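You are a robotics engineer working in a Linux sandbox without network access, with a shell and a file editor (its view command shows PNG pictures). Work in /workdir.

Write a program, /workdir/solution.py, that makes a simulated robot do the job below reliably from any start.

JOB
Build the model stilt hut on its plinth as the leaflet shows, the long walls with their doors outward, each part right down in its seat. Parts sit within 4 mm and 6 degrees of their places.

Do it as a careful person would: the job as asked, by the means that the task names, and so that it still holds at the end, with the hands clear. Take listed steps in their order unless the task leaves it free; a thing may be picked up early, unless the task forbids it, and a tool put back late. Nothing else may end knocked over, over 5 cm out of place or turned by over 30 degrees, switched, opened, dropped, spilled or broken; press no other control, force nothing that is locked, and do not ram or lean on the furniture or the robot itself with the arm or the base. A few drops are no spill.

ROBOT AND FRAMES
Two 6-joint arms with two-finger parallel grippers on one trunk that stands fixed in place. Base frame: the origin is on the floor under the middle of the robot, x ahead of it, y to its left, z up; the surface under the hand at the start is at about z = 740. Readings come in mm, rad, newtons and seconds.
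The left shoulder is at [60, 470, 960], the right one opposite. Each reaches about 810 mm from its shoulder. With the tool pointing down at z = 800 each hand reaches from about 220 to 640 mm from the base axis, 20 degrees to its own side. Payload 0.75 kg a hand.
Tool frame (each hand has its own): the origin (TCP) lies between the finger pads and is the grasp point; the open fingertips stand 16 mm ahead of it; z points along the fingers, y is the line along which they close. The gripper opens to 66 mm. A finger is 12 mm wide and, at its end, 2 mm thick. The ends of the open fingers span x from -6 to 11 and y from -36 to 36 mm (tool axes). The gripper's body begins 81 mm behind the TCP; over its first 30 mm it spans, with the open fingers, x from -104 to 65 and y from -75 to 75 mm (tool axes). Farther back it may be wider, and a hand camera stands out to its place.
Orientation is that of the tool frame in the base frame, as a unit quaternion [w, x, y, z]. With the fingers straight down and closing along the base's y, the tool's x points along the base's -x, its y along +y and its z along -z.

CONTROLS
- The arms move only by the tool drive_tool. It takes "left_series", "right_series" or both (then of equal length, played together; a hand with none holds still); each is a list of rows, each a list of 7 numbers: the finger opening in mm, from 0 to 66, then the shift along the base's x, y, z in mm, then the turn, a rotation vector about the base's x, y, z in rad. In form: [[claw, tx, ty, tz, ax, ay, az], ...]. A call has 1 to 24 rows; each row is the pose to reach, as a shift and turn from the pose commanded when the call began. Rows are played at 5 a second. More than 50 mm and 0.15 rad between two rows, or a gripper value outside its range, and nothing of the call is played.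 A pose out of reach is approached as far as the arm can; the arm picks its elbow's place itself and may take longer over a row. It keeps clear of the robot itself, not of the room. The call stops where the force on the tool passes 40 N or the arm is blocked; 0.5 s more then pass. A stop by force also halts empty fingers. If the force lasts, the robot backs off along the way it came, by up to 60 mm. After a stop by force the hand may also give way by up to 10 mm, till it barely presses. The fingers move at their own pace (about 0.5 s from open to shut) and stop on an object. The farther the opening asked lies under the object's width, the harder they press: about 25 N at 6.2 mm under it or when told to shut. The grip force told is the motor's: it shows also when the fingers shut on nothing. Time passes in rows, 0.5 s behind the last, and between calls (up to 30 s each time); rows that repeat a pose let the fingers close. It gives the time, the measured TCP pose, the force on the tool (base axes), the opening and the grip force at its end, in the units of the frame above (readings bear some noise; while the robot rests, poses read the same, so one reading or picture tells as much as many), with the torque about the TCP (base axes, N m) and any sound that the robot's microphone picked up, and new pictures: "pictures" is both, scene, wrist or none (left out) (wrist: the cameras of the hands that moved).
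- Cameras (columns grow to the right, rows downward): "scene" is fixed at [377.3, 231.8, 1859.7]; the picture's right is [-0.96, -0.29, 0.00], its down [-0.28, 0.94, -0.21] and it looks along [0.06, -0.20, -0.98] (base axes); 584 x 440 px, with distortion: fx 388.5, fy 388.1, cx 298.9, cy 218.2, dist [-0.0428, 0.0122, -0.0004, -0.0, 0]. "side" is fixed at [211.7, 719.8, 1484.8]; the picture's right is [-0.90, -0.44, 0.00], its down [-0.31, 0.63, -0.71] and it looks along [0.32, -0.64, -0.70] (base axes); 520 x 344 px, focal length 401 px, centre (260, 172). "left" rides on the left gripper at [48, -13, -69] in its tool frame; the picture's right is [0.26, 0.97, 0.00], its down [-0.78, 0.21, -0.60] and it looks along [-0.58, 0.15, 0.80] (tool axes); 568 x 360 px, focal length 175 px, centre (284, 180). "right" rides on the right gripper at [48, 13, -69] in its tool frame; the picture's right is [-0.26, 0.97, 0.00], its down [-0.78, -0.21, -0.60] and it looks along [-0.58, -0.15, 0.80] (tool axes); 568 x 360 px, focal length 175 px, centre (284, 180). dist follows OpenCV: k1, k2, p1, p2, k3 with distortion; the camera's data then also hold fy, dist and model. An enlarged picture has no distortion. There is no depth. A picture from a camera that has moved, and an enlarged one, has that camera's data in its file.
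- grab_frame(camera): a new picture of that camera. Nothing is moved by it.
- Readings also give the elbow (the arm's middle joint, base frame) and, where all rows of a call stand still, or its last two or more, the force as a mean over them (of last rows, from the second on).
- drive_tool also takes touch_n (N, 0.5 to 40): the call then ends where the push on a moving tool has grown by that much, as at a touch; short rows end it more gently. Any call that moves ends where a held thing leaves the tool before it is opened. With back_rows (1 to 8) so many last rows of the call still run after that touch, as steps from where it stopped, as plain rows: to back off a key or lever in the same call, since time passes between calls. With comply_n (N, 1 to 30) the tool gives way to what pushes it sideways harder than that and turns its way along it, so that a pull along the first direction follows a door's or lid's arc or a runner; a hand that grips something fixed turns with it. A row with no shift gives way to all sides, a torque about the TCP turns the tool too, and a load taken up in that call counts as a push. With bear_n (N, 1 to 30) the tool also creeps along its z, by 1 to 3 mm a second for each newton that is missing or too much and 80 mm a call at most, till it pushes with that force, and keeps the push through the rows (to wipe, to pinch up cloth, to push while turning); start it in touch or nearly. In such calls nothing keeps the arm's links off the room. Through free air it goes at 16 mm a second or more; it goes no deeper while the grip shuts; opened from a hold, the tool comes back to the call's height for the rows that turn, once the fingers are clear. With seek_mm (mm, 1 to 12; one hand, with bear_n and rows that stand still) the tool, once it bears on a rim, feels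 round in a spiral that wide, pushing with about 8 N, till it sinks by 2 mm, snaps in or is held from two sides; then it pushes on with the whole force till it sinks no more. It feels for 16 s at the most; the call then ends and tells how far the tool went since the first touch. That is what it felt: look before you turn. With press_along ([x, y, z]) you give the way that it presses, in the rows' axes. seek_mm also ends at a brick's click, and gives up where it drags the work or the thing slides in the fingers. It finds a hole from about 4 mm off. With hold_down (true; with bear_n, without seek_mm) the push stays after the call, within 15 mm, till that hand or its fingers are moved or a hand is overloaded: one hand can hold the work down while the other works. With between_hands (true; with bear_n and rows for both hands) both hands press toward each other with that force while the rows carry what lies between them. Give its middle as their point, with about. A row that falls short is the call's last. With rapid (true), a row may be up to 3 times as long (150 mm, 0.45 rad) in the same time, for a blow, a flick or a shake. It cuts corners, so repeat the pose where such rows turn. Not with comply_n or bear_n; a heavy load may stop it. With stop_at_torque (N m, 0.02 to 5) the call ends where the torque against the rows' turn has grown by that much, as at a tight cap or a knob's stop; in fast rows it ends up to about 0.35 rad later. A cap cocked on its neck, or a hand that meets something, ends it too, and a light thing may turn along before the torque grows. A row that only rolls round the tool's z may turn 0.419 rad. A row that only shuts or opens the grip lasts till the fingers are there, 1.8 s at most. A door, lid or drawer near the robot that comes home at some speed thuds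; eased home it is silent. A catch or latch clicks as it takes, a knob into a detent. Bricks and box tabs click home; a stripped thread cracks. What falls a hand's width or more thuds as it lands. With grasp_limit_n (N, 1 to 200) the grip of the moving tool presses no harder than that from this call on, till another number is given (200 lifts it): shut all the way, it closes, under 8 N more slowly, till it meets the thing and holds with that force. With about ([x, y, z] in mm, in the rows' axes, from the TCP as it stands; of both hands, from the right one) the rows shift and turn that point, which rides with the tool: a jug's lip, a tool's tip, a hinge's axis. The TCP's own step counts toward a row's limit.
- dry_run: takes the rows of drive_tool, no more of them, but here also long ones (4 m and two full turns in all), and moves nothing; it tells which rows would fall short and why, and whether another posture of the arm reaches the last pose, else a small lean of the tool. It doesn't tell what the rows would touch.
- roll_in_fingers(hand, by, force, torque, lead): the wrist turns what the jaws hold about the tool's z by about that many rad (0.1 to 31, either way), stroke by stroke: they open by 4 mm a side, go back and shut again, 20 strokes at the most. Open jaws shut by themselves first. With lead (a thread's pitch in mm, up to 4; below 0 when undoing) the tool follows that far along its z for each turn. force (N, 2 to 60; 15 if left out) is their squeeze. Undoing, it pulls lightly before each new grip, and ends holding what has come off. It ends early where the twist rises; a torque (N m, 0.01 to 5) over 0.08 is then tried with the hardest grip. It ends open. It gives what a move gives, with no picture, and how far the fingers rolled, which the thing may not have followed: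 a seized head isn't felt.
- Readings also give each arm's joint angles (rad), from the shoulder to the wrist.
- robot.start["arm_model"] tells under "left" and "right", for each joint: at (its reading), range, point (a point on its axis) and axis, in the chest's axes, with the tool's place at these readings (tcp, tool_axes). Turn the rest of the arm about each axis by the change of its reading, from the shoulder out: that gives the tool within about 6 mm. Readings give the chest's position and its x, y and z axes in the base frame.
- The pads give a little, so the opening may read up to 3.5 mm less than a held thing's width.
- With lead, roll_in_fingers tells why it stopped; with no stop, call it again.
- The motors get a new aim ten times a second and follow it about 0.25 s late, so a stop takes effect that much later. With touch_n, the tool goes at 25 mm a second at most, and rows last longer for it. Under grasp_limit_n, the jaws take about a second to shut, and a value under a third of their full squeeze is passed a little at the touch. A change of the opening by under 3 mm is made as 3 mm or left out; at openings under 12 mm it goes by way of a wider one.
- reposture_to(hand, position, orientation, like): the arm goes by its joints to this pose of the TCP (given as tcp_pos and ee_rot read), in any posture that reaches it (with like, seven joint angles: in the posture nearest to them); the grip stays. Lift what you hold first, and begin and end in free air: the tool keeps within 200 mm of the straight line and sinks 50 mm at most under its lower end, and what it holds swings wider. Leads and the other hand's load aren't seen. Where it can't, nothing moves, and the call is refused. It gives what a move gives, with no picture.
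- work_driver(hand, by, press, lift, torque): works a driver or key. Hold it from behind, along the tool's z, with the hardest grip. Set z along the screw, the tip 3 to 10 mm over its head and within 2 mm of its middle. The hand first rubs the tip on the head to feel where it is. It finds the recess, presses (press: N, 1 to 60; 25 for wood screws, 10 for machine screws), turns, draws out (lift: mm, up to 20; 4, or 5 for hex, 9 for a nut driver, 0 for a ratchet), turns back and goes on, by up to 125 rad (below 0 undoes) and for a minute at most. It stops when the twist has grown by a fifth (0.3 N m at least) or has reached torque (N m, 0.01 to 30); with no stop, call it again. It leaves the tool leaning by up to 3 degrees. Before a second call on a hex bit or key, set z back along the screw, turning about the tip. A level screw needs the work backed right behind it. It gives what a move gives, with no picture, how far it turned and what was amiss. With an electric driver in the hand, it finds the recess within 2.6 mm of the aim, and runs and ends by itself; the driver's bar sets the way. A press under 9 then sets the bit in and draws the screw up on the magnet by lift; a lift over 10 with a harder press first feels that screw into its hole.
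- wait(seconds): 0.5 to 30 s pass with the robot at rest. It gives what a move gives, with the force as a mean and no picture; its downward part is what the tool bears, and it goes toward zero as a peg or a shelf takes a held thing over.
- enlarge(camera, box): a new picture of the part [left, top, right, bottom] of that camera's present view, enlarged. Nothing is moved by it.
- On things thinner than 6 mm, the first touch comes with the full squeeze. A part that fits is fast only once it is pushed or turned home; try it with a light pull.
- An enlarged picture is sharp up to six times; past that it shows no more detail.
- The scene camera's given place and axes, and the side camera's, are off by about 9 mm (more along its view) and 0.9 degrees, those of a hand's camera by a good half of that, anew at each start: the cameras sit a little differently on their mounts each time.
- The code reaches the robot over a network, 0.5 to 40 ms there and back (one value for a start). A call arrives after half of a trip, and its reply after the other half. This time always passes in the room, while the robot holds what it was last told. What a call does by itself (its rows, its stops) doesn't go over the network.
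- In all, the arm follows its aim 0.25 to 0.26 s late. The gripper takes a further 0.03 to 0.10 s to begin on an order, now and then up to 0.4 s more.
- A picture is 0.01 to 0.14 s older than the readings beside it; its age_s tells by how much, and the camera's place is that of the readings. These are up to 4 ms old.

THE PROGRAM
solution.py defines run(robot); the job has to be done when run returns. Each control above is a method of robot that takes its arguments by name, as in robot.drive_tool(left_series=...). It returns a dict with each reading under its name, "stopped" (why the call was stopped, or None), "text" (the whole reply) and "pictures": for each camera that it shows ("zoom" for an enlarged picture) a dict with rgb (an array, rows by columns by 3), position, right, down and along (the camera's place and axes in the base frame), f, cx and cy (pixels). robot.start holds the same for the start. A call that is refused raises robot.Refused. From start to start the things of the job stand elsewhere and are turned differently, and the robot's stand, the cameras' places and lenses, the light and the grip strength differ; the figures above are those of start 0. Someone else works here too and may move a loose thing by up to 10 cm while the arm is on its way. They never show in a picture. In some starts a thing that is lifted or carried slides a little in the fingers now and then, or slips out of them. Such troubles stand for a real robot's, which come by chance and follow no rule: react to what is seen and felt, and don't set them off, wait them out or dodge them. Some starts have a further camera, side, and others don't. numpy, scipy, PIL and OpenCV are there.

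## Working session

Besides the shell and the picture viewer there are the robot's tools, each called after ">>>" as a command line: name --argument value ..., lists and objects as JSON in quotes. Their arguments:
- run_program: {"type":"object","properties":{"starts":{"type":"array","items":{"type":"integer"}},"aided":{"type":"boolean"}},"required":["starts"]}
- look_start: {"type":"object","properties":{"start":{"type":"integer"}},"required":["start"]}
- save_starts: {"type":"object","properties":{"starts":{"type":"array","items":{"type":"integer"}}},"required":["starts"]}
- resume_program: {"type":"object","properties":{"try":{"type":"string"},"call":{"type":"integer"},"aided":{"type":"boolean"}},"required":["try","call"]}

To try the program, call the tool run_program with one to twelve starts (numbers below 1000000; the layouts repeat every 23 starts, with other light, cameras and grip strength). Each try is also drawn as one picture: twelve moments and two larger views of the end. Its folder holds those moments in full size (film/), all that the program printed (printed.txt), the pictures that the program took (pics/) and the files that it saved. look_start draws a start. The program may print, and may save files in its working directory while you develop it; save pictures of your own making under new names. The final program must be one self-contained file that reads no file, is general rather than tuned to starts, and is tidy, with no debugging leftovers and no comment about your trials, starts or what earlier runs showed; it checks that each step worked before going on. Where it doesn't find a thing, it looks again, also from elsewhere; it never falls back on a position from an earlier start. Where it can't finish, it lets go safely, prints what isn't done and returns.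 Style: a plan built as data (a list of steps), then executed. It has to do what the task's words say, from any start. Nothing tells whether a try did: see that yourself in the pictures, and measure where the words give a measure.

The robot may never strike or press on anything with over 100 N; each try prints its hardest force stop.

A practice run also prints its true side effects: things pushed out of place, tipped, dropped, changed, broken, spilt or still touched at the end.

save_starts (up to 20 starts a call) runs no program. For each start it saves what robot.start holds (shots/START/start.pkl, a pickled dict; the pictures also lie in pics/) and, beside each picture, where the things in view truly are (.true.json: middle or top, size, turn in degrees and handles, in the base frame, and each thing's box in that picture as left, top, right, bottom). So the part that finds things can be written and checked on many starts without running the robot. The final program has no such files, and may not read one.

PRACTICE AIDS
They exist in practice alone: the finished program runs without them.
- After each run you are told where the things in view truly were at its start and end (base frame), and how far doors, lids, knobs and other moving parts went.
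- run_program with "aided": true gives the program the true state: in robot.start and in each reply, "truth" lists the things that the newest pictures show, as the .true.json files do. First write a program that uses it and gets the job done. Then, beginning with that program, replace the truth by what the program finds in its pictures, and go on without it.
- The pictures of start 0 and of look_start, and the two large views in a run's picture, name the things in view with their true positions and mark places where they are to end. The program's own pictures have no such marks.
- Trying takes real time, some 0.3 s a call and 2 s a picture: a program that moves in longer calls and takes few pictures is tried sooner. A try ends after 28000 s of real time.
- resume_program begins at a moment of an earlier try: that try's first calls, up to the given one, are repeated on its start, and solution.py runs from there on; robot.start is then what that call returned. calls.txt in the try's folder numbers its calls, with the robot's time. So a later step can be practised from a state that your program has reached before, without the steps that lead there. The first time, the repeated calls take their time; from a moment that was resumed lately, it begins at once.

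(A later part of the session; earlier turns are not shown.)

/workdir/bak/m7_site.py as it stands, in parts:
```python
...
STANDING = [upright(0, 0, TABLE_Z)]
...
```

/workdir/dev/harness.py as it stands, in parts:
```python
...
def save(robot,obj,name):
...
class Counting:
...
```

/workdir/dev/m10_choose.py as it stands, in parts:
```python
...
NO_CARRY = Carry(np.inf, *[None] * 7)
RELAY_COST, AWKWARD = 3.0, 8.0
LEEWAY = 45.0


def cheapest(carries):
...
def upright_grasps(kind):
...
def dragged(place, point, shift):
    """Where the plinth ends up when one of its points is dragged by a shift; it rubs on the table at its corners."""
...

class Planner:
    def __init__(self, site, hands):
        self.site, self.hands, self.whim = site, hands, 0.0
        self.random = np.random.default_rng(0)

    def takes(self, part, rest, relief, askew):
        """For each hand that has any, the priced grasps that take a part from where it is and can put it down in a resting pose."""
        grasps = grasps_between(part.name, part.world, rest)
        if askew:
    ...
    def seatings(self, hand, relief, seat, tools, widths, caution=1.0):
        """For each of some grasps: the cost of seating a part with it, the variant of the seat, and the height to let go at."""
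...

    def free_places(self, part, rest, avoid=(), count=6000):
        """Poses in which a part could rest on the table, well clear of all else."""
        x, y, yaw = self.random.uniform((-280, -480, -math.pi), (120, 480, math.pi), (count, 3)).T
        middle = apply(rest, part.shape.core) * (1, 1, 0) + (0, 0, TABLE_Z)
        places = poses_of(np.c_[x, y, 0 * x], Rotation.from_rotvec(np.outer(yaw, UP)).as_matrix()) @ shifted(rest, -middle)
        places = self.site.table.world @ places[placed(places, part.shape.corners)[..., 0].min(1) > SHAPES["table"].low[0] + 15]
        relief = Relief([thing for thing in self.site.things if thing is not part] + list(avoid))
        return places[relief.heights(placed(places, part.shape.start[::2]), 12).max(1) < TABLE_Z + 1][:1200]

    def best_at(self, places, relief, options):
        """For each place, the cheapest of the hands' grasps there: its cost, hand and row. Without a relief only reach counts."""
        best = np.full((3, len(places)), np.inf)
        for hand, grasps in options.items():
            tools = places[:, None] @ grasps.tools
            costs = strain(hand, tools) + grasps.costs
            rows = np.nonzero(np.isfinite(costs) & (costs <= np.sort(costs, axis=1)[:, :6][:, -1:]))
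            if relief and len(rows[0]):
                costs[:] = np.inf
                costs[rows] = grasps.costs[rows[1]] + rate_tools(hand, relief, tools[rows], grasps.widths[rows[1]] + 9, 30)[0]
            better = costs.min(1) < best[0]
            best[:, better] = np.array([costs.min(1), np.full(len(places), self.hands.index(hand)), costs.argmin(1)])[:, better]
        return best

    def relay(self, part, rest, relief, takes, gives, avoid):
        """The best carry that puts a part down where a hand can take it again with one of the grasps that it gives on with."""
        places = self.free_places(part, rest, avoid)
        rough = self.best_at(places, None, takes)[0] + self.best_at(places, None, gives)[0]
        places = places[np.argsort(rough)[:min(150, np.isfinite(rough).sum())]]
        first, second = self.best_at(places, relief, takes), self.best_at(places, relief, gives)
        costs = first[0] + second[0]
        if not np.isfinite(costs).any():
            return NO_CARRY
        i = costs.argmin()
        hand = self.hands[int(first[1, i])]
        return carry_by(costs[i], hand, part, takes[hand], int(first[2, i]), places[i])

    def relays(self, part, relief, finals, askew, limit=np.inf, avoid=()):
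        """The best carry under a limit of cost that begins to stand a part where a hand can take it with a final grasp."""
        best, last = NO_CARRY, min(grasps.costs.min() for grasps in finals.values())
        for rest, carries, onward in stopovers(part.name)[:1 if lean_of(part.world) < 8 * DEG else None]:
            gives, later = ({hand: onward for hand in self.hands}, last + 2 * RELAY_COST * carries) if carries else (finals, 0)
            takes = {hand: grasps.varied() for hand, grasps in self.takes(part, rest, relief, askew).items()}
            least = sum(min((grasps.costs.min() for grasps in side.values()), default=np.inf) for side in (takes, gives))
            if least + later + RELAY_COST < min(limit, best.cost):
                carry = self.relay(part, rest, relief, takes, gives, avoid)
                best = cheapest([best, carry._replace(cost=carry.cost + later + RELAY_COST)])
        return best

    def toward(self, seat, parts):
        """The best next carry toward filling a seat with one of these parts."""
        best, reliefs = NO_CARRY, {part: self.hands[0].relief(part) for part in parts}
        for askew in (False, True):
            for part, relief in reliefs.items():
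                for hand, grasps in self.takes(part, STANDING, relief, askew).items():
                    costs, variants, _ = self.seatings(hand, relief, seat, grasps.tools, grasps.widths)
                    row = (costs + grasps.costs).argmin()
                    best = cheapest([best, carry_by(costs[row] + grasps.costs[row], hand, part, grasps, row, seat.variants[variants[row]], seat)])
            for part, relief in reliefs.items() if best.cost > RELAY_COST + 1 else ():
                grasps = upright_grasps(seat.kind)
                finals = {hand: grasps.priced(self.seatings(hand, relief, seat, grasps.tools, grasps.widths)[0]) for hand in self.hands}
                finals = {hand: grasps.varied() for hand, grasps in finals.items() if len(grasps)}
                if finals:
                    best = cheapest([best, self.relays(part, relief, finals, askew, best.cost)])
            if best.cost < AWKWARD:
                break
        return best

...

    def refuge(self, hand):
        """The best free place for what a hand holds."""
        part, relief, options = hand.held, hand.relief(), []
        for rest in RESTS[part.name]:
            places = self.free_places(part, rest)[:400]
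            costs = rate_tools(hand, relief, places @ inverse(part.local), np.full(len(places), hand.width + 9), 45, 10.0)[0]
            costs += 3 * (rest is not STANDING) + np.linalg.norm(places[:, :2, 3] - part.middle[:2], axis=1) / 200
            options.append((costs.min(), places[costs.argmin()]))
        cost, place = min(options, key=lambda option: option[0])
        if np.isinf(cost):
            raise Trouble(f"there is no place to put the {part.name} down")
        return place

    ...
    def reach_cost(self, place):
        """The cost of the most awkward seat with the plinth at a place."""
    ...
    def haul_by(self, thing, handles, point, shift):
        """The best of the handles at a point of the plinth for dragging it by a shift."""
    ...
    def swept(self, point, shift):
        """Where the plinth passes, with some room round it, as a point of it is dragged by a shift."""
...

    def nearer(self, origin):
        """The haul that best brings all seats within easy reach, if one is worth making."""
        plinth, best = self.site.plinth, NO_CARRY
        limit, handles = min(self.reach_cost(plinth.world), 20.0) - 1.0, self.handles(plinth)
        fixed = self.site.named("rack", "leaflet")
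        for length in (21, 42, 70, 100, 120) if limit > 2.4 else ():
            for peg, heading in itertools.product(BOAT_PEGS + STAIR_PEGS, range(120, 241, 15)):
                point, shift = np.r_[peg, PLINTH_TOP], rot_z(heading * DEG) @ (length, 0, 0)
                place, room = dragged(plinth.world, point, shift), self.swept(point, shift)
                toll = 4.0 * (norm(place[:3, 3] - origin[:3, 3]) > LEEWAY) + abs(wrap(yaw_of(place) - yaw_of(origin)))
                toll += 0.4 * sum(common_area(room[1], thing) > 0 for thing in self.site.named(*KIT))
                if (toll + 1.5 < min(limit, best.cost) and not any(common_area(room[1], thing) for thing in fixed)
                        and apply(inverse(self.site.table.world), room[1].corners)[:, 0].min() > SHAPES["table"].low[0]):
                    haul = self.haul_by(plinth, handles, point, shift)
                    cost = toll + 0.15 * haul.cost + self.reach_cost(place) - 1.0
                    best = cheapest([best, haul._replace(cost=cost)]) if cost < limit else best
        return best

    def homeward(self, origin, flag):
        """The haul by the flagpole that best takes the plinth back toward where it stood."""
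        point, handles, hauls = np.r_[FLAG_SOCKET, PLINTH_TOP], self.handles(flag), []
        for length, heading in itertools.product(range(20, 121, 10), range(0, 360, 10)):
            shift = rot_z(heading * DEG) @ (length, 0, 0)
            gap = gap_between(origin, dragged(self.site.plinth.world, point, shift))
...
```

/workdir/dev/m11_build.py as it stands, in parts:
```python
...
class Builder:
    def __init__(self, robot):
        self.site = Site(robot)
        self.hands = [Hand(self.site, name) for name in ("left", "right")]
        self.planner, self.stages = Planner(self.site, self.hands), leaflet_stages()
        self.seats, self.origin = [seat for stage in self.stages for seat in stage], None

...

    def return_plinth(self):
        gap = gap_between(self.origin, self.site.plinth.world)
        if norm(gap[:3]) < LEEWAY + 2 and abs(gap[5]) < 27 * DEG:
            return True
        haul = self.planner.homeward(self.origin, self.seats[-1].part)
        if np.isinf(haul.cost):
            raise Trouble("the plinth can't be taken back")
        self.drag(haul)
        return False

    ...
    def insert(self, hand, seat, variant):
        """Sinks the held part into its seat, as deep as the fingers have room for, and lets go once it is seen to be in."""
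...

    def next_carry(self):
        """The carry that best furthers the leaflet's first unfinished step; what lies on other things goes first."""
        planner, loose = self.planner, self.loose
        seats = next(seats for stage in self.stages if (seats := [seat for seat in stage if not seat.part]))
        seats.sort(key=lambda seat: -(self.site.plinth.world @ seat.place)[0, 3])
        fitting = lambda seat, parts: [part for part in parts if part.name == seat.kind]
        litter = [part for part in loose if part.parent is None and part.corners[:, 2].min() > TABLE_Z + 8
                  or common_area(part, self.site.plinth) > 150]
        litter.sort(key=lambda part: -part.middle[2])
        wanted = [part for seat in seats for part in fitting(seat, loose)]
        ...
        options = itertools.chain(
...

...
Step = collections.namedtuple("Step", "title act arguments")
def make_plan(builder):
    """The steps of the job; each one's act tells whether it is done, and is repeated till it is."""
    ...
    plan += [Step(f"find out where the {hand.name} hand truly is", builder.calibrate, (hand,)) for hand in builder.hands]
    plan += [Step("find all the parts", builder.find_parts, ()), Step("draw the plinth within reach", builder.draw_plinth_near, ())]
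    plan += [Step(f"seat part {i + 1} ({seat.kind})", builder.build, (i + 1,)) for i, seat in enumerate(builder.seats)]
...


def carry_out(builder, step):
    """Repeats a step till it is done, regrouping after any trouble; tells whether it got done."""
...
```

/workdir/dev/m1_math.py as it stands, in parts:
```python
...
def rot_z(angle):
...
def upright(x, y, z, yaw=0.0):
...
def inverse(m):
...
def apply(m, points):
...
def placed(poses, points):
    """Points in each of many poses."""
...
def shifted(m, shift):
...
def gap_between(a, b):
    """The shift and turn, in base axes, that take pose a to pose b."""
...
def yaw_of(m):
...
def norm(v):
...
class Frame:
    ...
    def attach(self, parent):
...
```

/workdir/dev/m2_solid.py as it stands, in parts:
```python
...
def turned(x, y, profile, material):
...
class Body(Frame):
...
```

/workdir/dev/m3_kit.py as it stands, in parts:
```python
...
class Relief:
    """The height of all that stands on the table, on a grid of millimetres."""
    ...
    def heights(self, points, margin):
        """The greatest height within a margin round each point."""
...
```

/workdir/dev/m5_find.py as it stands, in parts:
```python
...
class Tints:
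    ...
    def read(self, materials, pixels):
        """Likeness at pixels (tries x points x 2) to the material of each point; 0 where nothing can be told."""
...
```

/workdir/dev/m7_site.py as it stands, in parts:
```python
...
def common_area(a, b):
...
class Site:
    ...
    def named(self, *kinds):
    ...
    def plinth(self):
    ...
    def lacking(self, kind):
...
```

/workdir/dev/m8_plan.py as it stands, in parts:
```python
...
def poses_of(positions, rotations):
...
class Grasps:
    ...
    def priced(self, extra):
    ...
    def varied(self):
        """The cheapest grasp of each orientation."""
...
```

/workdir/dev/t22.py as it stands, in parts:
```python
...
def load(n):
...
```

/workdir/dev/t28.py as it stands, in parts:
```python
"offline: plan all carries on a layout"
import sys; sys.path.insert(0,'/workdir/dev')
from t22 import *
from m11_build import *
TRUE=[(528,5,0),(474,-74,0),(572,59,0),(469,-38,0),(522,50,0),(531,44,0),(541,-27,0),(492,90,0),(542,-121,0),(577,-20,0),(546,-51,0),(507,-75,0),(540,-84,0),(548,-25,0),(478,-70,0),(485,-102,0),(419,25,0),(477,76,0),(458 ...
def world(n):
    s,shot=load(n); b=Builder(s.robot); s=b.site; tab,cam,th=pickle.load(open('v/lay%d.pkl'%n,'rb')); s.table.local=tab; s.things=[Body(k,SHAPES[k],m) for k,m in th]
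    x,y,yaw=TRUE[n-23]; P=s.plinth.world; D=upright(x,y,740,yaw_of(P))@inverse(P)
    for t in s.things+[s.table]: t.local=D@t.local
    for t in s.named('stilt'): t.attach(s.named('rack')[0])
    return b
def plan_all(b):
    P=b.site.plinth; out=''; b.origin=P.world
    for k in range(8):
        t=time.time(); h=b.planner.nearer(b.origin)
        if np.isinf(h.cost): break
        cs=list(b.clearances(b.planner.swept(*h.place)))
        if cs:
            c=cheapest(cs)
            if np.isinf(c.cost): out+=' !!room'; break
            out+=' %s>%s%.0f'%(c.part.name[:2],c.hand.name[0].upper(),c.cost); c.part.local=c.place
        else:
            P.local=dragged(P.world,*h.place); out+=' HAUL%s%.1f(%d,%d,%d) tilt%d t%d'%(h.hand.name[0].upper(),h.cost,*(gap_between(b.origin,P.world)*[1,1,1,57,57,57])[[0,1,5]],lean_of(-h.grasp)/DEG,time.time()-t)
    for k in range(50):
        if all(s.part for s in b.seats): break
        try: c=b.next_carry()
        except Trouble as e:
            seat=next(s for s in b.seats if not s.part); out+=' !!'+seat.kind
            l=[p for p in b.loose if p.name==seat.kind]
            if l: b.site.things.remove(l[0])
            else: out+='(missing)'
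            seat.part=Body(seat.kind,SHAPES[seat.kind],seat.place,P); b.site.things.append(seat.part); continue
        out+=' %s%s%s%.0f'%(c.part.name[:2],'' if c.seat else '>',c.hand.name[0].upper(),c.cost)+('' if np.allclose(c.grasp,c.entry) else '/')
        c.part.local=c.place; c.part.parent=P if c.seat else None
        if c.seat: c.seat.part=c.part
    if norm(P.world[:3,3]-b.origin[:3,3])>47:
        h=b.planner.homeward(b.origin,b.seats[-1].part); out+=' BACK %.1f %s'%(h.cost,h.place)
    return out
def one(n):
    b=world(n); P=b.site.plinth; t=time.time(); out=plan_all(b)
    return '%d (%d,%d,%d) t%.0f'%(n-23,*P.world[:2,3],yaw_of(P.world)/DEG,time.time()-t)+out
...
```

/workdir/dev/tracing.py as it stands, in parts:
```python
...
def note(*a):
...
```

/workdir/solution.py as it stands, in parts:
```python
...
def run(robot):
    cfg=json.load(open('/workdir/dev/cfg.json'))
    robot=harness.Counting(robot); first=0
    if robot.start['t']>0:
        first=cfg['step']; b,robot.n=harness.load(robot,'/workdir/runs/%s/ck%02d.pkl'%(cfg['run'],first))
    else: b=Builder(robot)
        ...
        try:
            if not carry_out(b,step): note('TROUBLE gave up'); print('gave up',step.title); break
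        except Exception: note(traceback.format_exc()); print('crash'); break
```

```bash
cd /workdir && python3 - <<'E'
def sub(f,a,b,n=1):
    s=open(f).read(); assert a in s,(f,a[:60]); open(f,'w').write(s.replace(a,b,n))
def cut(f,a,b,new):
    s=open(f).read(); i=s.index(a); j=s.index(b,i) if b else len(s); open(f,'w').write(s[:i]+new+s[j:])
f='dev/m10_choose.py'
cut(f,'    def free_places(self','    def best_at(self','''    def finals(self, seat, relief):
        """For each hand that has any, the priced grasps with which it can fill a seat."""
        grasps = upright_grasps(seat.kind)
        finals = {hand: grasps.priced(self.seatings(hand, relief, seat, grasps.tools, grasps.widths)[0]) for hand in self.hands}
        return {hand: grasps.varied() for hand, grasps in finals.items() if len(grasps)}

    def free_places(self, part, rest, avoid=(), on_plinth=False):
        """Poses in which a part could rest on the table or on the plinth, well clear of all else."""
        base, low, high = ((shifted(self.site.plinth.world, PLINTH_TOP * UP), (-85, -80), (85, 80)) if on_plinth
                           else (self.site.table.world, (-280, -480), (120, 480)))
        x, y, yaw = self.random.uniform((*low, -math.pi), (*high, math.pi), (12000, 3)).T
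        middle = apply(rest, part.shape.centre) * (1, 1, 0) + (0, 0, TABLE_Z)
        places = base @ poses_of(np.c_[x, y, 0 * x], Rotation.from_rotvec(np.outer(yaw, UP)).as_matrix()) @ shifted(rest, -middle)
        relief = Relief([thing for thing in self.site.things if thing is not part] + list(avoid))
        points = np.vstack([part.shape.start[::3], 0.4 * part.shape.start[::8] + 0.6 * part.shape.middle])
        return places[relief.heights(placed(places, points), 12).max(1) < base[2, 3] + 1][:3000]

''')
cut(f,'    def relay(self','        costs = first[0] + second[0]','''    def relay(self, part, places, relief, takes, later, gives):
        """The best carry that puts a part down where, in a later relief, a hand can take it with one of the grasps that it gives on with."""
        rough = self.best_at(places, None, takes)[0] + self.best_at(places, None, gives)[0]
        places = places[np.argsort(rough)[:min(150, np.isfinite(rough).sum())]]
        first, second = self.best_at(places, relief, takes), self.best_at(places, later, gives)
''')
sub(f,'carry = self.relay(part, rest, relief, takes, gives, avoid)','carry = self.relay(part, self.free_places(part, rest, avoid), relief, takes, relief, gives)')
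sub(f,'''                grasps = upright_grasps(seat.kind)
                finals = {hand: grasps.priced(self.seatings(hand, relief, seat, grasps.tools, grasps.widths)[0]) for hand in self.hands}
                finals = {hand: grasps.varied() for hand, grasps in finals.items() if len(grasps)}
                if finals:
''','''                finals = self.finals(seat, relief)
                if finals:
''')
sub(f,'''    def refuge(self, hand):''','''    def awkward_seats(self, seats):
        """Plays the building through on the map: the seats that would be hard to fill, with the parts and things there by then."""
        site, things, found = self.site, self.site.things, []
        site.things = list(things)
        for seat in seats:
            parts = [part for part in site.named(seat.kind) if part in things]
            carry = self.toward(seat, parts)
            if parts and carry.cost > AWKWARD:
                found.append((seat, parts, list(site.things), carry.cost))
            site.things = [thing for thing in site.things if thing is not (carry.part or next(iter(parts), None))]
            site.things.append(Body(seat.kind, SHAPES[seat.kind], seat.place, site.plinth))
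        site.things = things
        return found

    def ready(self, seat, part, things):
        """The best carry that lays a part ready for a time when these things stand there, and the best one by way of the plinth."""
        relief, later = self.hands[0].relief(part), Relief([thing for thing in things if thing is not part] + [PLATFORM])
        takes = {hand: grasps.varied() for hand, grasps in self.takes(part, STANDING, relief, True).items()}
        finals = self.finals(seat, later)
        onward = {hand: upright_grasps(part.name).varied() for hand in finals if hand not in takes}
        return (self.relay(part, self.free_places(part, STANDING), relief, takes, later, finals),
                self.relay(part, self.free_places(part, STANDING, on_plinth=True), relief, takes, relief, onward))

    def refuge(self, hand):''')
f='dev/m11_build.py'
sub(f,'''    def return_plinth(self):''','''    def lay_ready(self):
        """Moves a part early if the hut would later be in the way of taking it or passing it on; tells whether none is left."""
        for seat, parts, things, cost in self.planner.awkward_seats(self.in_order(self.stages))[:4 * (self.laid < 5)]:
            at_once, by_plinth = (cheapest(carries) for carries in zip(*(self.planner.ready(seat, part, things) for part in parts)))
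            note("== ready", seat.label, cost, at_once.cost, by_plinth.cost)  # dev
            if min(at_once.cost, by_plinth.cost + RELAY_COST) < cost - 1:
                self.laid += 1
                if at_once.cost > by_plinth.cost + RELAY_COST:
                    self.make(by_plinth)
                    at_once = self.planner.ready(seat, by_plinth.part, things)[0]
                if np.isfinite(at_once.cost):
                    self.make(at_once)
                return False
        return True

    def return_plinth(self):''')
sub(f,'''        seats = next(seats for stage in self.stages if (seats := [seat for seat in stage if not seat.part]))
        seats.sort(key=lambda seat: -(self.site.plinth.world @ seat.place)[0, 3])
''','''        seats = next(seats for stage in self.stages if (seats := self.in_order([stage])))
''')
sub(f,'''    def next_carry(self):''','''    def in_order(self, stages):
        """The empty seats of these steps of the leaflet, the farther ones of each first."""
        return [seat for stage in stages for seat in sorted(stage, key=lambda seat: -(self.site.plinth.world @ seat.place)[0, 3]) if not seat.part]

    def next_carry(self):''')
sub(f,'''self.seats, self.origin = [seat for stage in self.stages for seat in stage], None''','''self.seats, self.origin, self.laid = [seat for stage in self.stages for seat in stage], None, 0''')
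sub(f,'''Step("draw the plinth within reach", builder.draw_plinth_near, ())]''','''Step("draw the plinth within reach", builder.draw_plinth_near, ()),
             Step("lay awkward parts ready", builder.lay_ready, ())]''')
open('dev/t28.py','w').write('''"offline: plan all carries on a layout"
import sys; sys.path.insert(0,'/workdir/dev')
from t22 import *
from m11_build import *
import m11_build
TRUE=[(528,5,0),(474,-74,0),(572,59,0),(469,-38,0),(522,50,0),(531,44,0),(541,-27,0),(492,90,0),(542,-121,0),(577,-20,0),(546,-51,0),(507,-75,0),(540,-84,0),(548,-25,0),(478,-70,0),(485,-102,0),(419,25,0),(477,76,0),(458,73,0),(546,-133,0),(484,24,0),(577,30,0),(581,-11,0)]
def world(n):
    s,shot=load(n); b=Builder(s.robot); s=b.site; tab,cam,th=pickle.load(open('v/lay%d.pkl'%n,'rb')); s.table.local=tab; s.things=[Body(k,SHAPES[k],m) for k,m in th]
    x,y,yaw=TRUE[n-23]; P=s.plinth.world; D=upright(x,y,740,yaw_of(P))@inverse(P)
    for t in s.things+[s.table]: t.local=D@t.local
    for t in s.named('stilt'): t.attach(s.named('rack')[0])
    for k in KIT:
        while s.lacking(k):
            part=Body(k,SHAPES[k],STANDING); pl=b.planner.free_places(part,STANDING); want=(400,400 if k=='flag' else -450)
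            part.local=pl[np.linalg.norm(pl[:,:2,3]-want,axis=1).argmin()]; s.things.append(part)
    return b
def plan_all(b):
    P=b.site.plinth; out=[]; b.origin=P.world; m11_build.note=lambda *a:None
    def make(c):
        out.append('%s%s%s%.0f'%(c.part.name[:2],'' if c.seat else '^' if c.place[2,3]>760 else '>',c.hand.name[0].upper(),c.cost)+('' if np.allclose(c.grasp,c.entry) else '/'))
        c.part.local=c.place; c.part.parent=P if c.seat else None
        if c.seat: c.seat.part=c.part
    def drag(h):
        P.local=dragged(P.world,*h.place); out.append('HAUL%s%.1f(%d,%d,%d)'%(h.hand.name[0].upper(),h.cost,*(gap_between(b.origin,P.world)*[1,1,1,57,57,57])[[0,1,5]]))
    b.make,b.drag,b.follow_up=make,drag,lambda:None
    for step in make_plan(b)[4:-2]:
        t=time.time()
        for k in range(12):
            try:
                if step.act(*step.arguments): break
            except Trouble as e:
                out.append('!!'+str(e)[-22:])
                if k>1: return ' '.join(out)
        if 'seat' not in step.title: out.append('|%d'%(time.time()-t))
    return ' '.join(out)
def one(n):
    b=world(n); P=b.site.plinth; t=time.time(); head='%d (%d,%d,%d) '%(n-23,*P.world[:2,3],yaw_of(P.world)/DEG); out=plan_all(b)
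    return head+'t%.0f '%(time.time()-t)+out
if __name__=='__main__':
    ns=[int(a)+23 for a in sys.argv[1:]] or range(23,46)
    with mp.Pool(2) as p:
        for r in p.imap(one,ns): print(r,flush=True)
''')
E
time python3 dev/t28.py 1 9 11 12 19 22 0 6 2>&1 | cut -c1-300
```

```text
1 (474,-74,83) t29 HAULR2.4(-40,-3,2) |2 bo^R1 bo>L4 st>R11/ |16 stL1 stR1 stL1 stL2 beL1 be>L7 beR1 deL3 deL4 waR0 waR0 enR1 enR1 raR2 raR1 roR1 roR2 boL3 stR3 fl>L5 flR1 |0
9 (576,-20,-90) t27 bo>R4 be>R4 HAULR3.5(-40,-3,-3) |7 de>L6 |9 stL3 stR2 stL1 stL2 beL2 beR2 deR4 deL6 waR4 waR2 enR6 enR3 ra>R7 raL3 raR2 roR3 roR3 stL2 boR1 flL1 |0
11 (506,-75,-89) t25 |0 de^L3 de>R4 de>L6 |14 stR2 stL3 stL3 stL2 be>L5 beR1 beL5 deR2 deL5 waR2 waR1 enR1 enR5 raR2 raR4 roR1 roR3 st>L6 stR1 boR1 flL1 |0
12 (539,-84,1) t23 HAULR2.5(-19,-6,-1) |1 de>L5 |10 stR2 stR1 stL1 stR1 be>L6 beR2 beL2 deR2 de>L8 deR3 waR1 waR1 enR3 enR1 raR4 raR1 roR1 roR2 boR2 st>L5 stR1 fl>L4 flR1 |0
19 (546,-133,96) t31 wa>R4 HAULR7.3(-94,-44,14) |5 st^L3 st>R3 |12 stR1 stR1 stR1 stR1 beR2 be>L5 beR1 deL5 deL6 waR0 waR0 enR1 enR1 raR1 raR2 roR0 roR2 stR3 bo>R8 boL4 fl>L4 flR1 !!th can't be taken back !!th can't be taken back !!th can't be taken back
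22 (581,-10,-104) t22 HAULR2.8(-39,6,-3) |1 |6 stL3 stR3 stL1 stL2 beL2 beL5 ro>L4 de>L8 deR3 de>L9 deR4 waR2 waR2 enL3 enR3 ra>R8 raL3 raR3 roL3 ro>R6 roR2 st>L5 stL1 boR2 flL1 |0
0 (528,5,-96) t20 |0 |5 stL2 stR2 stL1 stL2 beL2 beL4 de>L8 deR4 deL5 waR3 waR2 en>R6 enL2 enR3 ra>R7 raL2 raR5 roR4 ro>R7 roR2 st>L6 stL1 boR2 flL1 |0
6 (541,-27,-92) t27 |1 de^L4 de>R7 |12 stL3 stR2 stL1 stL2 beL2 beR2 deR5 deL7 waR4 waR2 en>R7 enL3 enR3 ra>R7 raL3 raR2 roR3 roR3 st>L5 stL1 boR1 flL1 |0
real	1m50.483s
user	3m16.818s
sys	0m5.486s
```

```bash
cd /workdir && python3 - <<'E'
def sub(f,a,b,n=1):
    s=open(f).read(); assert a in s,(f,a[:60]); open(f,'w').write(s.replace(a,b,n))
def cut(f,a,b,new):
    s=open(f).read(); i=s.index(a); j=s.index(b,i) if b else len(s); open(f,'w').write(s[:i]+new+s[j:])
f='dev/m10_choose.py'
cut(f,'    def nearer(self',None,'''    def nearer(self, origin):
        """The haul that best brings all seats within easy reach, if one is worth making and can be made good again."""
        plinth, site = self.site.plinth, self.site
        best, handles = NO_CARRY._replace(cost=min(self.reach_cost(plinth.world), 20.0) - 1.0), self.handles(plinth)
        for length, peg, heading in itertools.product((21, 42, 70, 100, 120), BOAT_PEGS + STAIR_PEGS, range(120, 241, 15)):
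            point, shift = np.r_[peg, PLINTH_TOP], rot_z(heading * DEG) @ (length, 0, 0)
            place, room = dragged(plinth.world, point, shift), self.swept(point, shift)[-1]
            cost = 4.0 * (not in_place(origin, place, 0.9)) + abs(gap_between(origin, place)[5])
            cost += 0.4 * sum(common_area(room, thing) > 0 for thing in site.named(*KIT))
            if (cost + 2.4 < best.cost and not any(common_area(room, thing) for thing in site.named("rack", "leaflet"))
                    and apply(inverse(site.table.world), room.corners)[:, 0].min() > SHAPES["table"].low[0] - 10):
                haul = self.haul_by(plinth, handles, point, shift)
                cost += 0.15 * haul.cost + self.reach_cost(place) - 1.0
                if cost < best.cost and (in_place(origin, place, 0.9) or ways_back(origin, place, 0.72)):
                    best = haul._replace(cost=cost)
        return best if best.hand else NO_CARRY

    def homeward(self, origin, flag):
        """The haul by the flagpole that best takes the plinth back toward where it stood."""
        handles, place = self.handles(flag), self.site.plinth.world
        hauls = (self.haul_by(flag, handles, FLAG_FOOT, shift) for shift in ways_back(origin, place, 0.72) or ways_back(origin, place, 0.9))
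        return cheapest(haul._replace(cost=haul.cost + norm(haul.place[1]) / 20) for haul in hauls if haul.hand)
''')
sub(f,'''class Planner:''','''def in_place(origin, place, share):
    """Whether the plinth is within this share of how far it may be moved and turned."""
    gap = gap_between(origin, place)
    return norm(gap[:3]) < 50 * share and abs(gap[5]) < 30 * DEG * share


def ways_back(origin, place, share):
    shifts = (rot_z(heading * DEG) @ (length, 0, 0) for length in range(15, 131, 10) for heading in range(0, 360, 12))
    return [shift for shift in shifts if in_place(origin, dragged(place, FLAG_FOOT, shift), share)]


class Planner:''')
sub(f,'LEEWAY = 45.0\n','FLAG_FOOT = np.r_[FLAG_SOCKET, PLINTH_TOP]\n')
f='dev/m11_build.py'
sub(f,'''        gap = gap_between(self.origin, self.site.plinth.world)
        if norm(gap[:3]) < LEEWAY + 2 and abs(gap[5]) < 27 * DEG:
''','''        if in_place(self.origin, self.site.plinth.world, 0.94):
''')
E
time python3 dev/t28.py 19 2 10 13 2>&1 | cut -c1-300
```

```text
19 (546,-133,96) t23 |3 |7 stR1 stR1 stR1 stR1 beR2 be>L5 beR1 de>L7 deR2 deL7 waR1 waR0 enR1 enR1 raR1 raR2 roR1 roR2 !!he place of the stairs !!he place of the stairs !!he place of the stairs
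2 (572,58,-90) t27 fl>L4 HAULL2.2(-40,11,1) |6 |7 stL2 stL1 stL1 stL1 beL2 beL3 deL3 deL5 wa>R6 waL2 wa>R5 waL1 enR7 en>R6 enL1 raR4 ra>R7 raL2 ro>R5 roL2 ro>R8 roL2 stL1 boR2 flL0 |0
10 (546,-51,-84) t28 ro>R4 be>L4 HAULR2.5(-35,-21,0) |6 st>L7/ |11 stR1 stR2 stR2 stL2 be>L5 beR1 beL4 deL5 deL6 waR2 waR1 enR1 enR4 raR2 raR6/ roR1 roR3 stR1 boR1 flL1 |0
13 (548,-24,-90) t18 en>R4 HAULR2.6(-36,-20,0) |4 |4 stL2 stR2 stL1 stR2 beL2 beR1 deL6 deL6 waR2 waR1 enR3 enR2 raR4 raR2 roR2 roR2 st>L5 stR1 boR1 flL1 |0
real	0m52.268s
user	1m34.072s
sys	0m2.625s
```

```bash
cd /workdir && cat > dev/t39.py <<'E'
import sys; sys.path.insert(0,'/workdir/dev')
from t28 import *
b=world(42); P=b.site.plinth; O=P.world; pl=b.planner; handles=pl.handles(P)
for length, peg, heading in itertools.product((70,85,100,120), BOAT_PEGS + STAIR_PEGS, range(135, 241, 15)):
    point, shift = np.r_[peg, PLINTH_TOP], rot_z(heading * DEG) @ (length, 0, 0)
    place, room = dragged(O, point, shift), pl.swept(point, shift)[-1]
    c=pl.reach_cost(place)
    if c<6:
        fl=[common_area(room,t) for t in b.site.named('rack')]
        back=[(gap_between(O,dragged(place,FLAG_FOOT,s))*[1,1,1,57,57,57])[[0,1,5]].round() for s in ways_back(O,place,.9)]
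        print(length,peg,heading,(gap_between(O,place)*[1,1,1,57,57,57])[[0,1,5]].round(),round(c,1),fl,round(apply(inverse(b.site.table.world), room.corners)[:, 0].min()),round(pl.haul_by(P,handles,point,shift).cost,1),len(back),min(back,key=lambda g:max(norm(g[:2])/50,abs(g[2])/30),default=None))
E
python3 dev/t39.py
```

```text
85 (39.9, -70.6) 195 [-77. -28.   5.] 3.0 [75.6971664428711] -253 9.4 33 [-21. -17.  16.]
100 (39.9, -70.6) 180 [-91. -11.  10.] 2.6 [509.86004638671875] -274 9.4 32 [-12. -24.  17.]
100 (39.9, -70.6) 195 [-91. -33.   6.] 2.5 [20.82750129699707] -268 9.4 21 [-18. -19.  20.]
100 (71.9, -70.6) 195 [-79. -37.  12.] 2.6 [0.0] -265 12.8 18 [-19. -26.  22.]
100 (-24.6, -42.7) 165 [-96.  27.  -2.] 2.8 [2712.171875] -260 5.1 33 [-4. -9.  7.]
100 (-24.6, -70.8) 165 [-97.  25.   1.] 2.9 [2670.025390625] -265 8.0 35 [-13.  -7.   8.]
100 (-24.6, -70.8) 180 [-99.   5.  -4.] 2.6 [1926.8897705078125] -259 8.1 23 [ -1. -17.   9.]
120 (39.9, -70.6) 180 [-108.  -13.   12.] 1.9 [535.4873657226562] -295 9.4 15 [-10. -28.  20.]
120 (39.9, -70.6) 195 [-109.  -40.    8.] 2.2 [0.030941955745220184] -289 9.4 9 [-26. -24.  22.]
120 (71.9, -70.6) 180 [-92. -16.  18.] 3.2 [74.70565795898438] -286 12.8 18 [-21. -25.  23.]
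120 (71.9, -70.6) 195 [-94. -44.  14.] 2.1 [0.0] -283 12.8 5 [-25. -31.  25.]
120 (-24.6, -42.7) 165 [-115.   33.   -2.] 1.7 [3523.35986328125] -278 5.1 17 [ -6. -10.   8.]
120 (-24.6, -42.7) 180 [-118.    5.   -6.] 2.3 [2466.759033203125] -273 5.1 13 [-18.   2.  12.]
120 (-24.6, -70.8) 165 [-116.   30.    1.] 1.7 [3237.533935546875] -285 8.1 18 [-14.  -8.   9.]
120 (-24.6, -70.8) 180 [-119.    6.   -4.] 2.1 [2441.98779296875] -277 8.1 13 [-12. -17.  10.]
```

```bash
cd /workdir && sed -i 's/itertools.product((21, 42, 70, 100, 120), BOAT_PEGS + STAIR_PEGS, range(120, 241, 15))/itertools.product((21, 42, 64, 85, 105), BOAT_PEGS + STAIR_PEGS, range(120, 241, 10))/' dev/m10_choose.py && time python3 dev/t28.py 19 21 2>&1 | cut -c1-300
cat > dev/runner.py <<'E'
import sys; sys.path.insert(0,'/workdir/dev')
from m11_build import *
import harness, traceback, os, json
def run(robot):
    cfg=json.load(open('/workdir/dev/cfg.json'))
    robot=harness.Counting(robot); first=0
    if robot.start['t']>0:
        first=cfg['step']; b,robot.n=harness.load(robot,'/workdir/runs/%s/ck%02d.pkl'%(cfg['run'],first))
    else: b=Builder(robot)
    robot.builder=b; robot.chaos=cfg.get('chaos')
    plan=make_plan(b)
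    for i,step in list(enumerate(plan))[first:cfg.get('last',99)]:
        harness.save(robot,(b,robot.n),'ck%02d.pkl'%i); note('STEP',i,step.title.replace(' ','_')[-12:],'call',robot.n)
        try:
            if not carry_out(b,step): note('TROUBLE gave up'); print('gave up',step.title); break
        except Exception: note(traceback.format_exc()); print('crash'); break
E
cp dev/runner.py solution.py; echo '{"last":6}' > dev/cfg.json
```

```text
19 (546,-133,96) t52 wa>R4 ro>R4 HAULR7.5(-94,-41,5) |16 st^L3 st>R3 bo^R2 bo>L6 |22 stR1 stR1 stR1 stR1 beR2 be>L5 beR1 deL5 deL6 waR0 waR0 enR1 enR1 raR1 raR2 roR0 roR1 stR2 boL4 fl>L4 flR1 HAULR8.3(-32,-14,20) |0
21 (576,29,-89) t28 HAULL2.8(-40,8,1) |3 ra>R5 |12 stL3 stL2 stL2 stL1 beL3 beL2 deL4 deL5 wa>R7 waL3 waR3 enR4 en>R7 enL2 raR3 raL3 roR3 ro>R7 roL3 st>L5 stL1 boR2 flL1 |0
real	0m52.562s
user	1m17.561s
sys	0m2.468s
```

>>> run_program --starts '[2,1]'

```text
start 2: the program ran to its end; ended at 345 s after 363 calls; force stops 0; side effects: hut plinth is still touched; picture: runs/033_start2/film.png
truly, at the start (base frame, mm): hut plinth middle [572.0, 59.0, 755.0], turned -90.0 degrees; dark stilt middle [389.0, 329.0, 782.0], turned -88.0 degrees; dark stilt middle [391.0, 283.0, 782.0], turned -88.0 degrees; dark stilt middle [392.0, 237.0, 782.0], turned -88.0 degrees; dark stilt middle [394.0, 191.0, 782.0], turned -88.0 degrees; dark beam middle [559.0, 208.0, 754.0], turned -85.0 degrees; deck board middle [771.0, 350.0, 747.0], turned 0.0 degrees; long wall middle [412.0, -161.0, 768.0], turned -110.0 degrees; white end wall middle [554.0, -108.0, 764.0], turned -13.0 degrees; roof half middle [466.0, -381.0, 762.0], turned 6.0 degrees; white railing middle [509.0, -253.0, 756.0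], turned -125.0 degrees; dark beam middle [484.0, 310.0, 754.0], turned 43.0 degrees; deck board middle [552.0, 489.0, 747.0], turned 125.0 degrees; long wall middle [514.0, -170.0, 768.0], turned -5.0 degrees; white end wall middle [644.0, -187.0, 764.0], turned 30.0 degrees; roof half middle [730.0, -301.0, 762.0], turned 0.0 degrees
truly, at the end (base frame, mm): hut plinth middle [572.0, 61.0, 755.0], turned -91.0 degrees; dark stilt middle [389.0, 329.0, 782.0], turned -88.0 degrees; dark stilt middle [391.0, 283.0, 782.0], turned -88.0 degrees; dark stilt middle [392.0, 237.0, 782.0], turned -88.0 degrees; dark stilt middle [394.0, 191.0, 782.0], turned -88.0 degrees; dark beam middle [479.0, 417.0, 754.0], turned -5.0 degrees; deck board middle [771.0, 350.0, 747.0], turned 0.0 degrees; long wall middle [412.0, -161.0, 768.0], turned -110.0 degrees; white end wall middle [554.0, -108.0, 764.0], turned -13.0 degrees; roof half middle [466.0, -381.0, 762.0], turned 6.0 degrees; white railing middle [509.0, -253.0, 756.0], turned -125.0 degrees; dark beam middle [484.0, 310.0, 754.0], turned 43.0 degrees; deck board middle [552.0, 489.0, 747.0], turned 125.0 degrees; long wall middle [514.0, -170.0, 768.0], turned -5.0 degrees; white end wall middle [644.0, -187.0, 764.0], turned 30.0 degrees; roof half middle [730.0, -301.0, 762.0], turned 0.0 degrees
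draw the plinth within reach: row 1 steps farther than a row can; nothing moved
draw the plinth within reach: row 1 steps farther than a row can; nothing moved
draw the plinth within reach: row 1 steps farther than a row can; nothing moved
draw the plinth within reach: row 1 steps farther than a row can; nothing moved
draw the plinth within reach: row 1 steps farther than a row can; nothing moved
draw the plinth within reach: row 1 steps farther than a row can; nothing moved
draw the plinth within reach: row 1 steps farther than a row can; nothing moved
draw the plinth within reach: row 1 steps farther than a row can; nothing moved
draw the plinth within reach: row 1 steps farther than a row can; nothing moved
gave up draw the plinth within reach

start 1: the program ran to its end; ended at 236 s after 184 calls; force stops 0; side effects: none; picture: runs/033_start1/film.png
truly, at the start (base frame, mm): hut plinth middle [474.0, -74.0, 755.0], turned 84.0 degrees; dark stilt middle [354.0, 222.0, 782.0], turned -85.0 degrees; dark stilt middle [358.0, 176.0, 782.0], turned -85.0 degrees; dark stilt middle [362.0, 130.0, 782.0], turned -85.0 degrees; dark stilt middle [367.0, 84.0, 782.0], turned -85.0 degrees; dark beam middle [546.0, 82.0, 754.0], turned -81.0 degrees; deck board middle [595.0, 226.0, 747.0], turned -12.0 degrees; long wall middle [369.0, -323.0, 768.0], turned -83.0 degrees; white end wall middle [469.0, -247.0, 764.0], turned 37.0 degrees; roof half middle [563.0, -248.0, 762.0], turned -100.0 degrees; white railing middle [509.0, -507.0, 756.0], turned 44.0 degrees; dark beam middle [504.0, 139.0, 754.0], turned -90.0 degrees; deck board middle [526.0, 335.0, 747.0], turned 0.0 degrees; long wall middle [424.0, -301.0, 768.0], turned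 -89.0 degrees; white end wall middle [534.0, -327.0, 764.0], turned -136.0 degrees; roof half middle [671.0, -361.0, 762.0], turned -177.0 degrees
truly, at the end (base frame, mm): hut plinth middle [386.0, -79.0, 755.0], turned 81.0 degrees; dark stilt middle [354.0, 222.0, 782.0], turned -85.0 degrees; dark stilt middle [358.0, 176.0, 782.0], turned -85.0 degrees; dark stilt middle [362.0, 130.0, 782.0], turned -85.0 degrees; dark stilt middle [367.0, 84.0, 782.0], turned -85.0 degrees; dark beam middle [546.0, 82.0, 754.0], turned -81.0 degrees; deck board middle [595.0, 226.0, 747.0], turned -12.0 degrees; long wall middle [369.0, -323.0, 768.0], turned -83.0 degrees; white end wall middle [469.0, -247.0, 764.0], turned 37.0 degrees; roof half middle [563.0, -248.0, 762.0], turned -100.0 degrees; white railing middle [509.0, -507.0, 756.0], turned 44.0 degrees; dark beam middle [504.0, 139.0, 754.0], turned -90.0 degrees; deck board middle [526.0, 335.0, 747.0], turned 0.0 degrees; long wall middle [424.0, -301.0, 768.0], turned -89.0 degrees; white end wall middle [534.0, -327.0, 764.0], turned -136.0 degrees; roof half middle [671.0, -361.0, 762.0], turned -177.0 degrees
draw the plinth within reach: the plinth isn't where it was
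```

```bash
cd /workdir && awk '/^STEP 4/,0' runs/033_start2/log.txt | grep -vE "alone|each|#" | sed -n '/HAUL/,$p' | head -40 | cut -c1-220; echo; awk '/^STEP 4/,0' runs/033_start1/log.txt | grep -vE "each|#" | cut -c1-220 | head -90
```

```text
== HAUL left cost 2.44 tilt 12.0 [-24.6 -42.7  24.1] [-32.17  27.     0.  ] [578.47  54.02 739.99] -90.62
  look plinth [  0.91 373.44] all [0. 0.] bias [-0.04 -0.03 -0.18  0.04  0.15 -0.  ] sd [1.2  1.18 0.05 0.05 0.05 0.31]
  hover 0.45 8.32
  hover 1.24 5.63
  hover 0.22 0.12
  look plinth [  0.93 316.48] all [0. 0.] bias [-0.02  0.01 -0.04  0.04 -0.01 -0.01] sd [0.95 0.94 0.05 0.05 0.05 0.3 ]
  hover 1.38 4.37
  hover 1.92 1.8
  hover 2.55 -2.99
  hover 0.76 -0.47
  lower 3.53 [-0.4   0.36  2.41] [ 0.58  1.13 -0.26] [-13.8  10.    2.4] None
  lower -0.0 [-0.22  0.24 -0.42] [ 0.57  1.12 -0.27] [-9.7  7.8  3.6] None
  gripped 7.2 8.0 [-0.47 -0.1   0.43  0.    0.02  0.  ]
TROUBLE row 1 steps farther than a row can; nothing moved
  plinth 1.87 [-0.53 -0.17 -0.    0.    0.   -0.17]
== HAUL left cost 2.38 tilt 12.0 [-24.6 -42.7  24.1] [-32.17  27.     0.  ] [578.64  54.72 739.99] -90.2
  look plinth [  0.9  311.64] all [0. 0.] bias [ 0.02  0.   -0.03 -0.04 -0.    0.01] sd [1.2  1.18 0.05 0.05 0.05 0.31]
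  hover 0.71 1.12
  look plinth [  0.92 315.36] all [0. 0.] bias [-0.15 -0.04 -0.01  0.    0.03  0.  ] sd [0.95 0.94 0.05 0.05 0.05 0.3 ]
  hover 0.89 3.55
  hover 0.72 1.38
  lower 5.38 [-0.92  0.9   3.6 ] [0.98 0.13 0.16] [-13.8  10.4   1.3] None
  lower 0.6 [-1.33  1.16 -1.15] [1.17 0.37 0.16] [-12.7  10.2   3.7] None
  gripped 7.2 8.0 [ 1.02  0.02  0.91 -0.02  0.01  0.  ]
TROUBLE row 1 steps farther than a row can; nothing moved
  plinth 1.87 [-0.6  -0.06 -0.    0.    0.   -0.28]
== HAUL left cost 2.38 tilt 12.0 [-24.6 -42.7  24.1] [-32.17  27.     0.  ] [578.8   54.72 739.99] -90.12
  look plinth [  0.91 373.16] all [0. 0.] bias [-0.08  0.02 -0.3   0.04  0.11 -0.01] sd [1.2  1.18 0.05 0.05 0.05 0.31]
  hover 0.76 7.82
  hover 1.29 5.48
  hover 1.26 2.7
  hover 0.75 -1.01
  look plinth [  0.93 309.4 ] all [0. 0.] bias [-0.16 -0.05 -0.45  0.01 -0.04  0.01] sd [0.95 0.94 0.05 0.05 0.05 0.3 ]
  hover 0.86 1.73
  hover 0.82 -0.72
  lower 3.28 [-0.77  1.    3.11] [ 0.32  1.15 -0.07] [-12.    9.8   3.5] None
  lower 0.11 [-0.58  0.76 -0.74] [ 0.34  1.19 -0.08] [-13.2  10.3   3.4] None
  gripped 7.2 8.0 [0.29 0.15 0.67 0.   0.02 0.  ]
TROUBLE row 1 steps farther than a row can; nothing moved
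  plinth 1.87 [-0.16 -0.08 -0.    0.    0.   -0.2 ]

== HAUL right cost 2.79 tilt 23.0 [ 39.9 -70.6  24.1] [-41.36  -7.29   0.  ] [487.8 -82.4 740. ] 83.84
  alone 0.06 [-2.8   4.02 -0.   -0.    0.    1.56]
  alone 0.11 [ -2.03  -0.31   0.05 -10.53   2.63   1.89]
  look plinth [  0.06 549.08] all [  0.84 156.44] bias [0. 0. 0. 0. 0. 0.] sd [1.   0.99 0.05 0.05 0.05 0.49]
TROUBLE the plinth isn't where it was
  plinth 1.85 [-88.09  -5.    -0.01   0.01  -0.    -2.68]
STEP 5 _parts_ready call 74
== ready boat 14.69 6.73 1.33
== RELAY boat right cost 1.33 tilt 12.0 at [-3.62  0.   17.4 ]  t 106.5
  alone 0.93 [ 0.18  0.49 -0.01  0.   -0.   -0.71]
  look boat [  0.94 416.4 ] all [0.95 9.44] bias [ 0.12 -0.15 -0.36  0.02 -0.   -0.02] sd [0.96 1.03 0.05 0.05 0.05 0.34]
  hover 1.21 8.5
  hover 1.2 2.59
  hover 0.66 0.15
  alone 0.94 [-0.14  0.25 -0.   -0.   -0.    0.01]
  look boat [  0.94 453.08] all [0. 0.] bias [ 0.09 -0.1  -0.29  0.04 -0.03 -0.01] sd [0.94 0.94 0.05 0.05 0.05 0.33]
  hover 1.48 9.33
  hover 1.39 3.89
  hover 1.03 -0.14
  lower 3.86 [-1.33 -0.28  3.77] [0.37 1.25 0.4 ] [-6.7 -0.4  4.2] None
  lower 0.73 [-0.97 -0.32  0.44] [0.37 1.2  0.23] [-5.5  0.6  3.7] None
  gripped 25.1 26.0 [-0.11 -0.72 -0.32  0.02  0.01 -0.  ]
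  alone 0.87 [-0.16 -0.15 -0.05 -0.59 -0.15 -0.25]
  alone 0.87 [-0.16 -0.15 -0.07 -0.61 -0.15 -0.25]
  look boat [  0.86 373.56] all [  0.96 188.24] bias [ 0.57  0.32 -0.2  -0.04 -0.27 -0.19] sd [0.12 0.1  0.21 0.38 0.36 0.14]
  in hand [-0.13 -0.12 -0.03 -0.46 -0.19 -0.25]
  hover 1.62 0.27
  alone 0.87 [-0.02 -0.02 -0.03 -0.1   0.08  0.  ]
  alone 0.87 [-0.04 -0.02 -0.04 -0.11  0.15  0.  ]
  look boat [  0.88 399.96] all [  0.94 191.48] bias [ 0.37  0.3   0.   -0.02 -0.34 -0.11] sd [0.09 0.08 0.16 0.29 0.26 0.1 ]
  in hand [-0.14 -0.14 -0.05 -0.54 -0.13 -0.24]
  hover 0.86 -0.06
  lower -0.86 [ 0.12 -0.29 -1.04] [-0.28  0.02  0.07] [-6.5 -7.2  3.2] None
  rests -1.02
  alone 0.87 [-0.56  0.3  -0.03  0.   -0.    0.18]
  alone 0.93 [-0.84  0.41 -1.31  0.2  -0.   -0.02]
  look boat [  0.9 434.6] all [  0.91 241.2 ] bias [ 0.27  0.3  -0.12 -0.06 -0.26 -0.15] sd [0.71 0.72 0.48 0.56 0.53 0.25]
== RELAY boat left cost 4.07 tilt 12.0 at [-0.29  0.   22.28]  t 154.5
  alone 0.87 [-0.82 -0.06  0.02  0.   -0.01 -0.43]
  alone 0.91 [ 0.23 -0.04  1.67 -1.52 -0.86 -0.14]
  look boat [  0.89 406.92] all [  0.86 426.12] bias [ 0.03 -0.38  0.48 -0.05 -0.04  0.11] sd [0.74 0.73 0.05 0.05 0.05 0.25]
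  hover 1.01 2.96
  hover 2.21 2.83
  hover 0.66 0.78
  alone 0.88 [-0.22 -0.12  0.02 -0.   -0.   -0.  ]
  alone 0.9 [ 0.51 -0.18  1.   -1.39 -0.54  0.29]
  look boat [  0.89 433.16] all [  0.86 382.28] bias [-0.08 -0.23  0.34 -0.05 -0.1   0.14] sd [0.67 0.66 0.05 0.05 0.05 0.25]
  hover 0.98 8.61
  hover 1.61 2.34
  hover 0.85 1.34
  lower 5.34 [ 0.2  -0.8   5.59] [ 1.08 -0.15  0.23] [-3.3  6.8  3.5] None
  lower 2.34 [ 0.69 -1.16  3.63] [ 0.98 -0.29  0.18] [-1.5  2.8  2.5] None
  lower -0.0 [-0.48 -0.66  0.37] [ 1.15 -0.    0.18] [-0.9  2.6  4.5] None
  gripped 25.1 26.0 [-0.47 -0.63  0.32 -0.01  0.02  0.  ]
  alone 0.91 [ 0.15  0.09  0.43  0.14 -0.56  0.01]
  look boat [  0.91 369.32] all [  0.94 418.24] bias [ 0.21 -0.05 -0.18 -0.05 -0.03  0.07] sd [0.16 0.09 0.17 0.32 0.33 0.16]
  in hand [ 0.13  0.08  0.42  0.12 -0.54  0.02]
  hover 0.77 2.74
  hover 0.64 0.35
  alone 0.91 [ 0.03  0.    0.04 -0.03 -0.01 -0.01]
  look boat [  0.91 369.32] all [  0.95 357.64] bias [ 0.25  0.25 -0.14 -0.02 -0.08  0.01] sd [0.12 0.07 0.13 0.24 0.25 0.12]
  in hand [ 0.16  0.08  0.46  0.09 -0.54  0.02]
  hover 0.87 0.6
  lower -0.2 [ 0.3  -1.07  0.73] [ 0.17 -0.19 -0.28] [-6.6  5.8  6.3] None
  lower -1.7 [ 0.55 -1.03  0.63] [ 0.29 -0.29 -0.44] [-2.9  0.3  5.7] None
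  lower -3.2 [ 1.08 -1.19 -0.16] [ 0.29 -0.42 -0.6 ] [-2.7  2.   7.9] None
  lower -4.7 [ 1.17 -1.19 -0.41] [ 0.3  -0.41 -0.6 ] [-4.3  3.6 12.2] None
  lower -6.2 [ 1.4  -1.28 -0.43] [ 0.27 -0.47 -0.6 ] [-7.   4.  15.4] None
  rests -0.43
  alone 0.93 [ 1.47  1.58 -0.03 -0.01 -0.02 -0.96]
  look boat [  0.94 454.4 ] all [  0.93 448.24] bias [ 0.21  0.25 -0.6   0.04 -0.27  0.04] sd [0.84 0.82 0.05 0.05 0.05 0.29]
== ready stairs 14.2 10.19 inf
== RELAY stairs right cost 10.19 tilt 57.0 at [-13.62  21.65  65.43] LEANED t 200.7
  alone 0.77 [ 0.79  0.17  0.02 -0.01 -0.   -0.08]
  alone 0.77 [ 0.39  0.05  0.34 -0.15  0.35  0.04]
  look stairs [  0.77 354.2 ] all [  0.96 143.56] bias [-0.25 -0.21  0.13  0.03 -0.04  0.13] sd [1.08 1.03 0.05 0.05 0.05 0.39]
  hover 0.24 4.47
  hover 0.95 3.55
  hover 0.99 1.27
  alone 0.76 [ 0.16  0.    0.01 -0.   -0.   -0.11]
  alone 0.77 [ 0.11  0.01  0.15  0.07 -0.17 -0.22]
  look stairs [  0.78 341.04] all [  0.96 168.2 ] bias [-0.15 -0.2   0.35  0.06  0.06  0.13] sd [0.84 0.83 0.05 0.05 0.05 0.39]
  hover 0.37 8.35
  hover 0.45 3.38
  hover 0.99 -0.99
  lower 3.01 [-0.75  1.5   6.01] [ 0.58 -0.15  0.89] [-2.8 -5.1  4. ] None
  lower 0.01 [0.65 1.05 5.19] [ 0.93 -0.91  0.62] [1.6 2.3 2.5] None
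  lower -1.49 [-0.12  0.28  1.02] [ 0.72 -0.64  0.57] [-4.6 -7.7  6.1] None
  lower -2.99 [-0.21 -0.53  0.85] [-0.13 -0.19  0.58] [ -8.8 -12.9   7.2] None
  lower -4.49 [0.81 1.53 1.14] [ 0.85 -0.95  0.72] [1.  1.5 3.3] None
```

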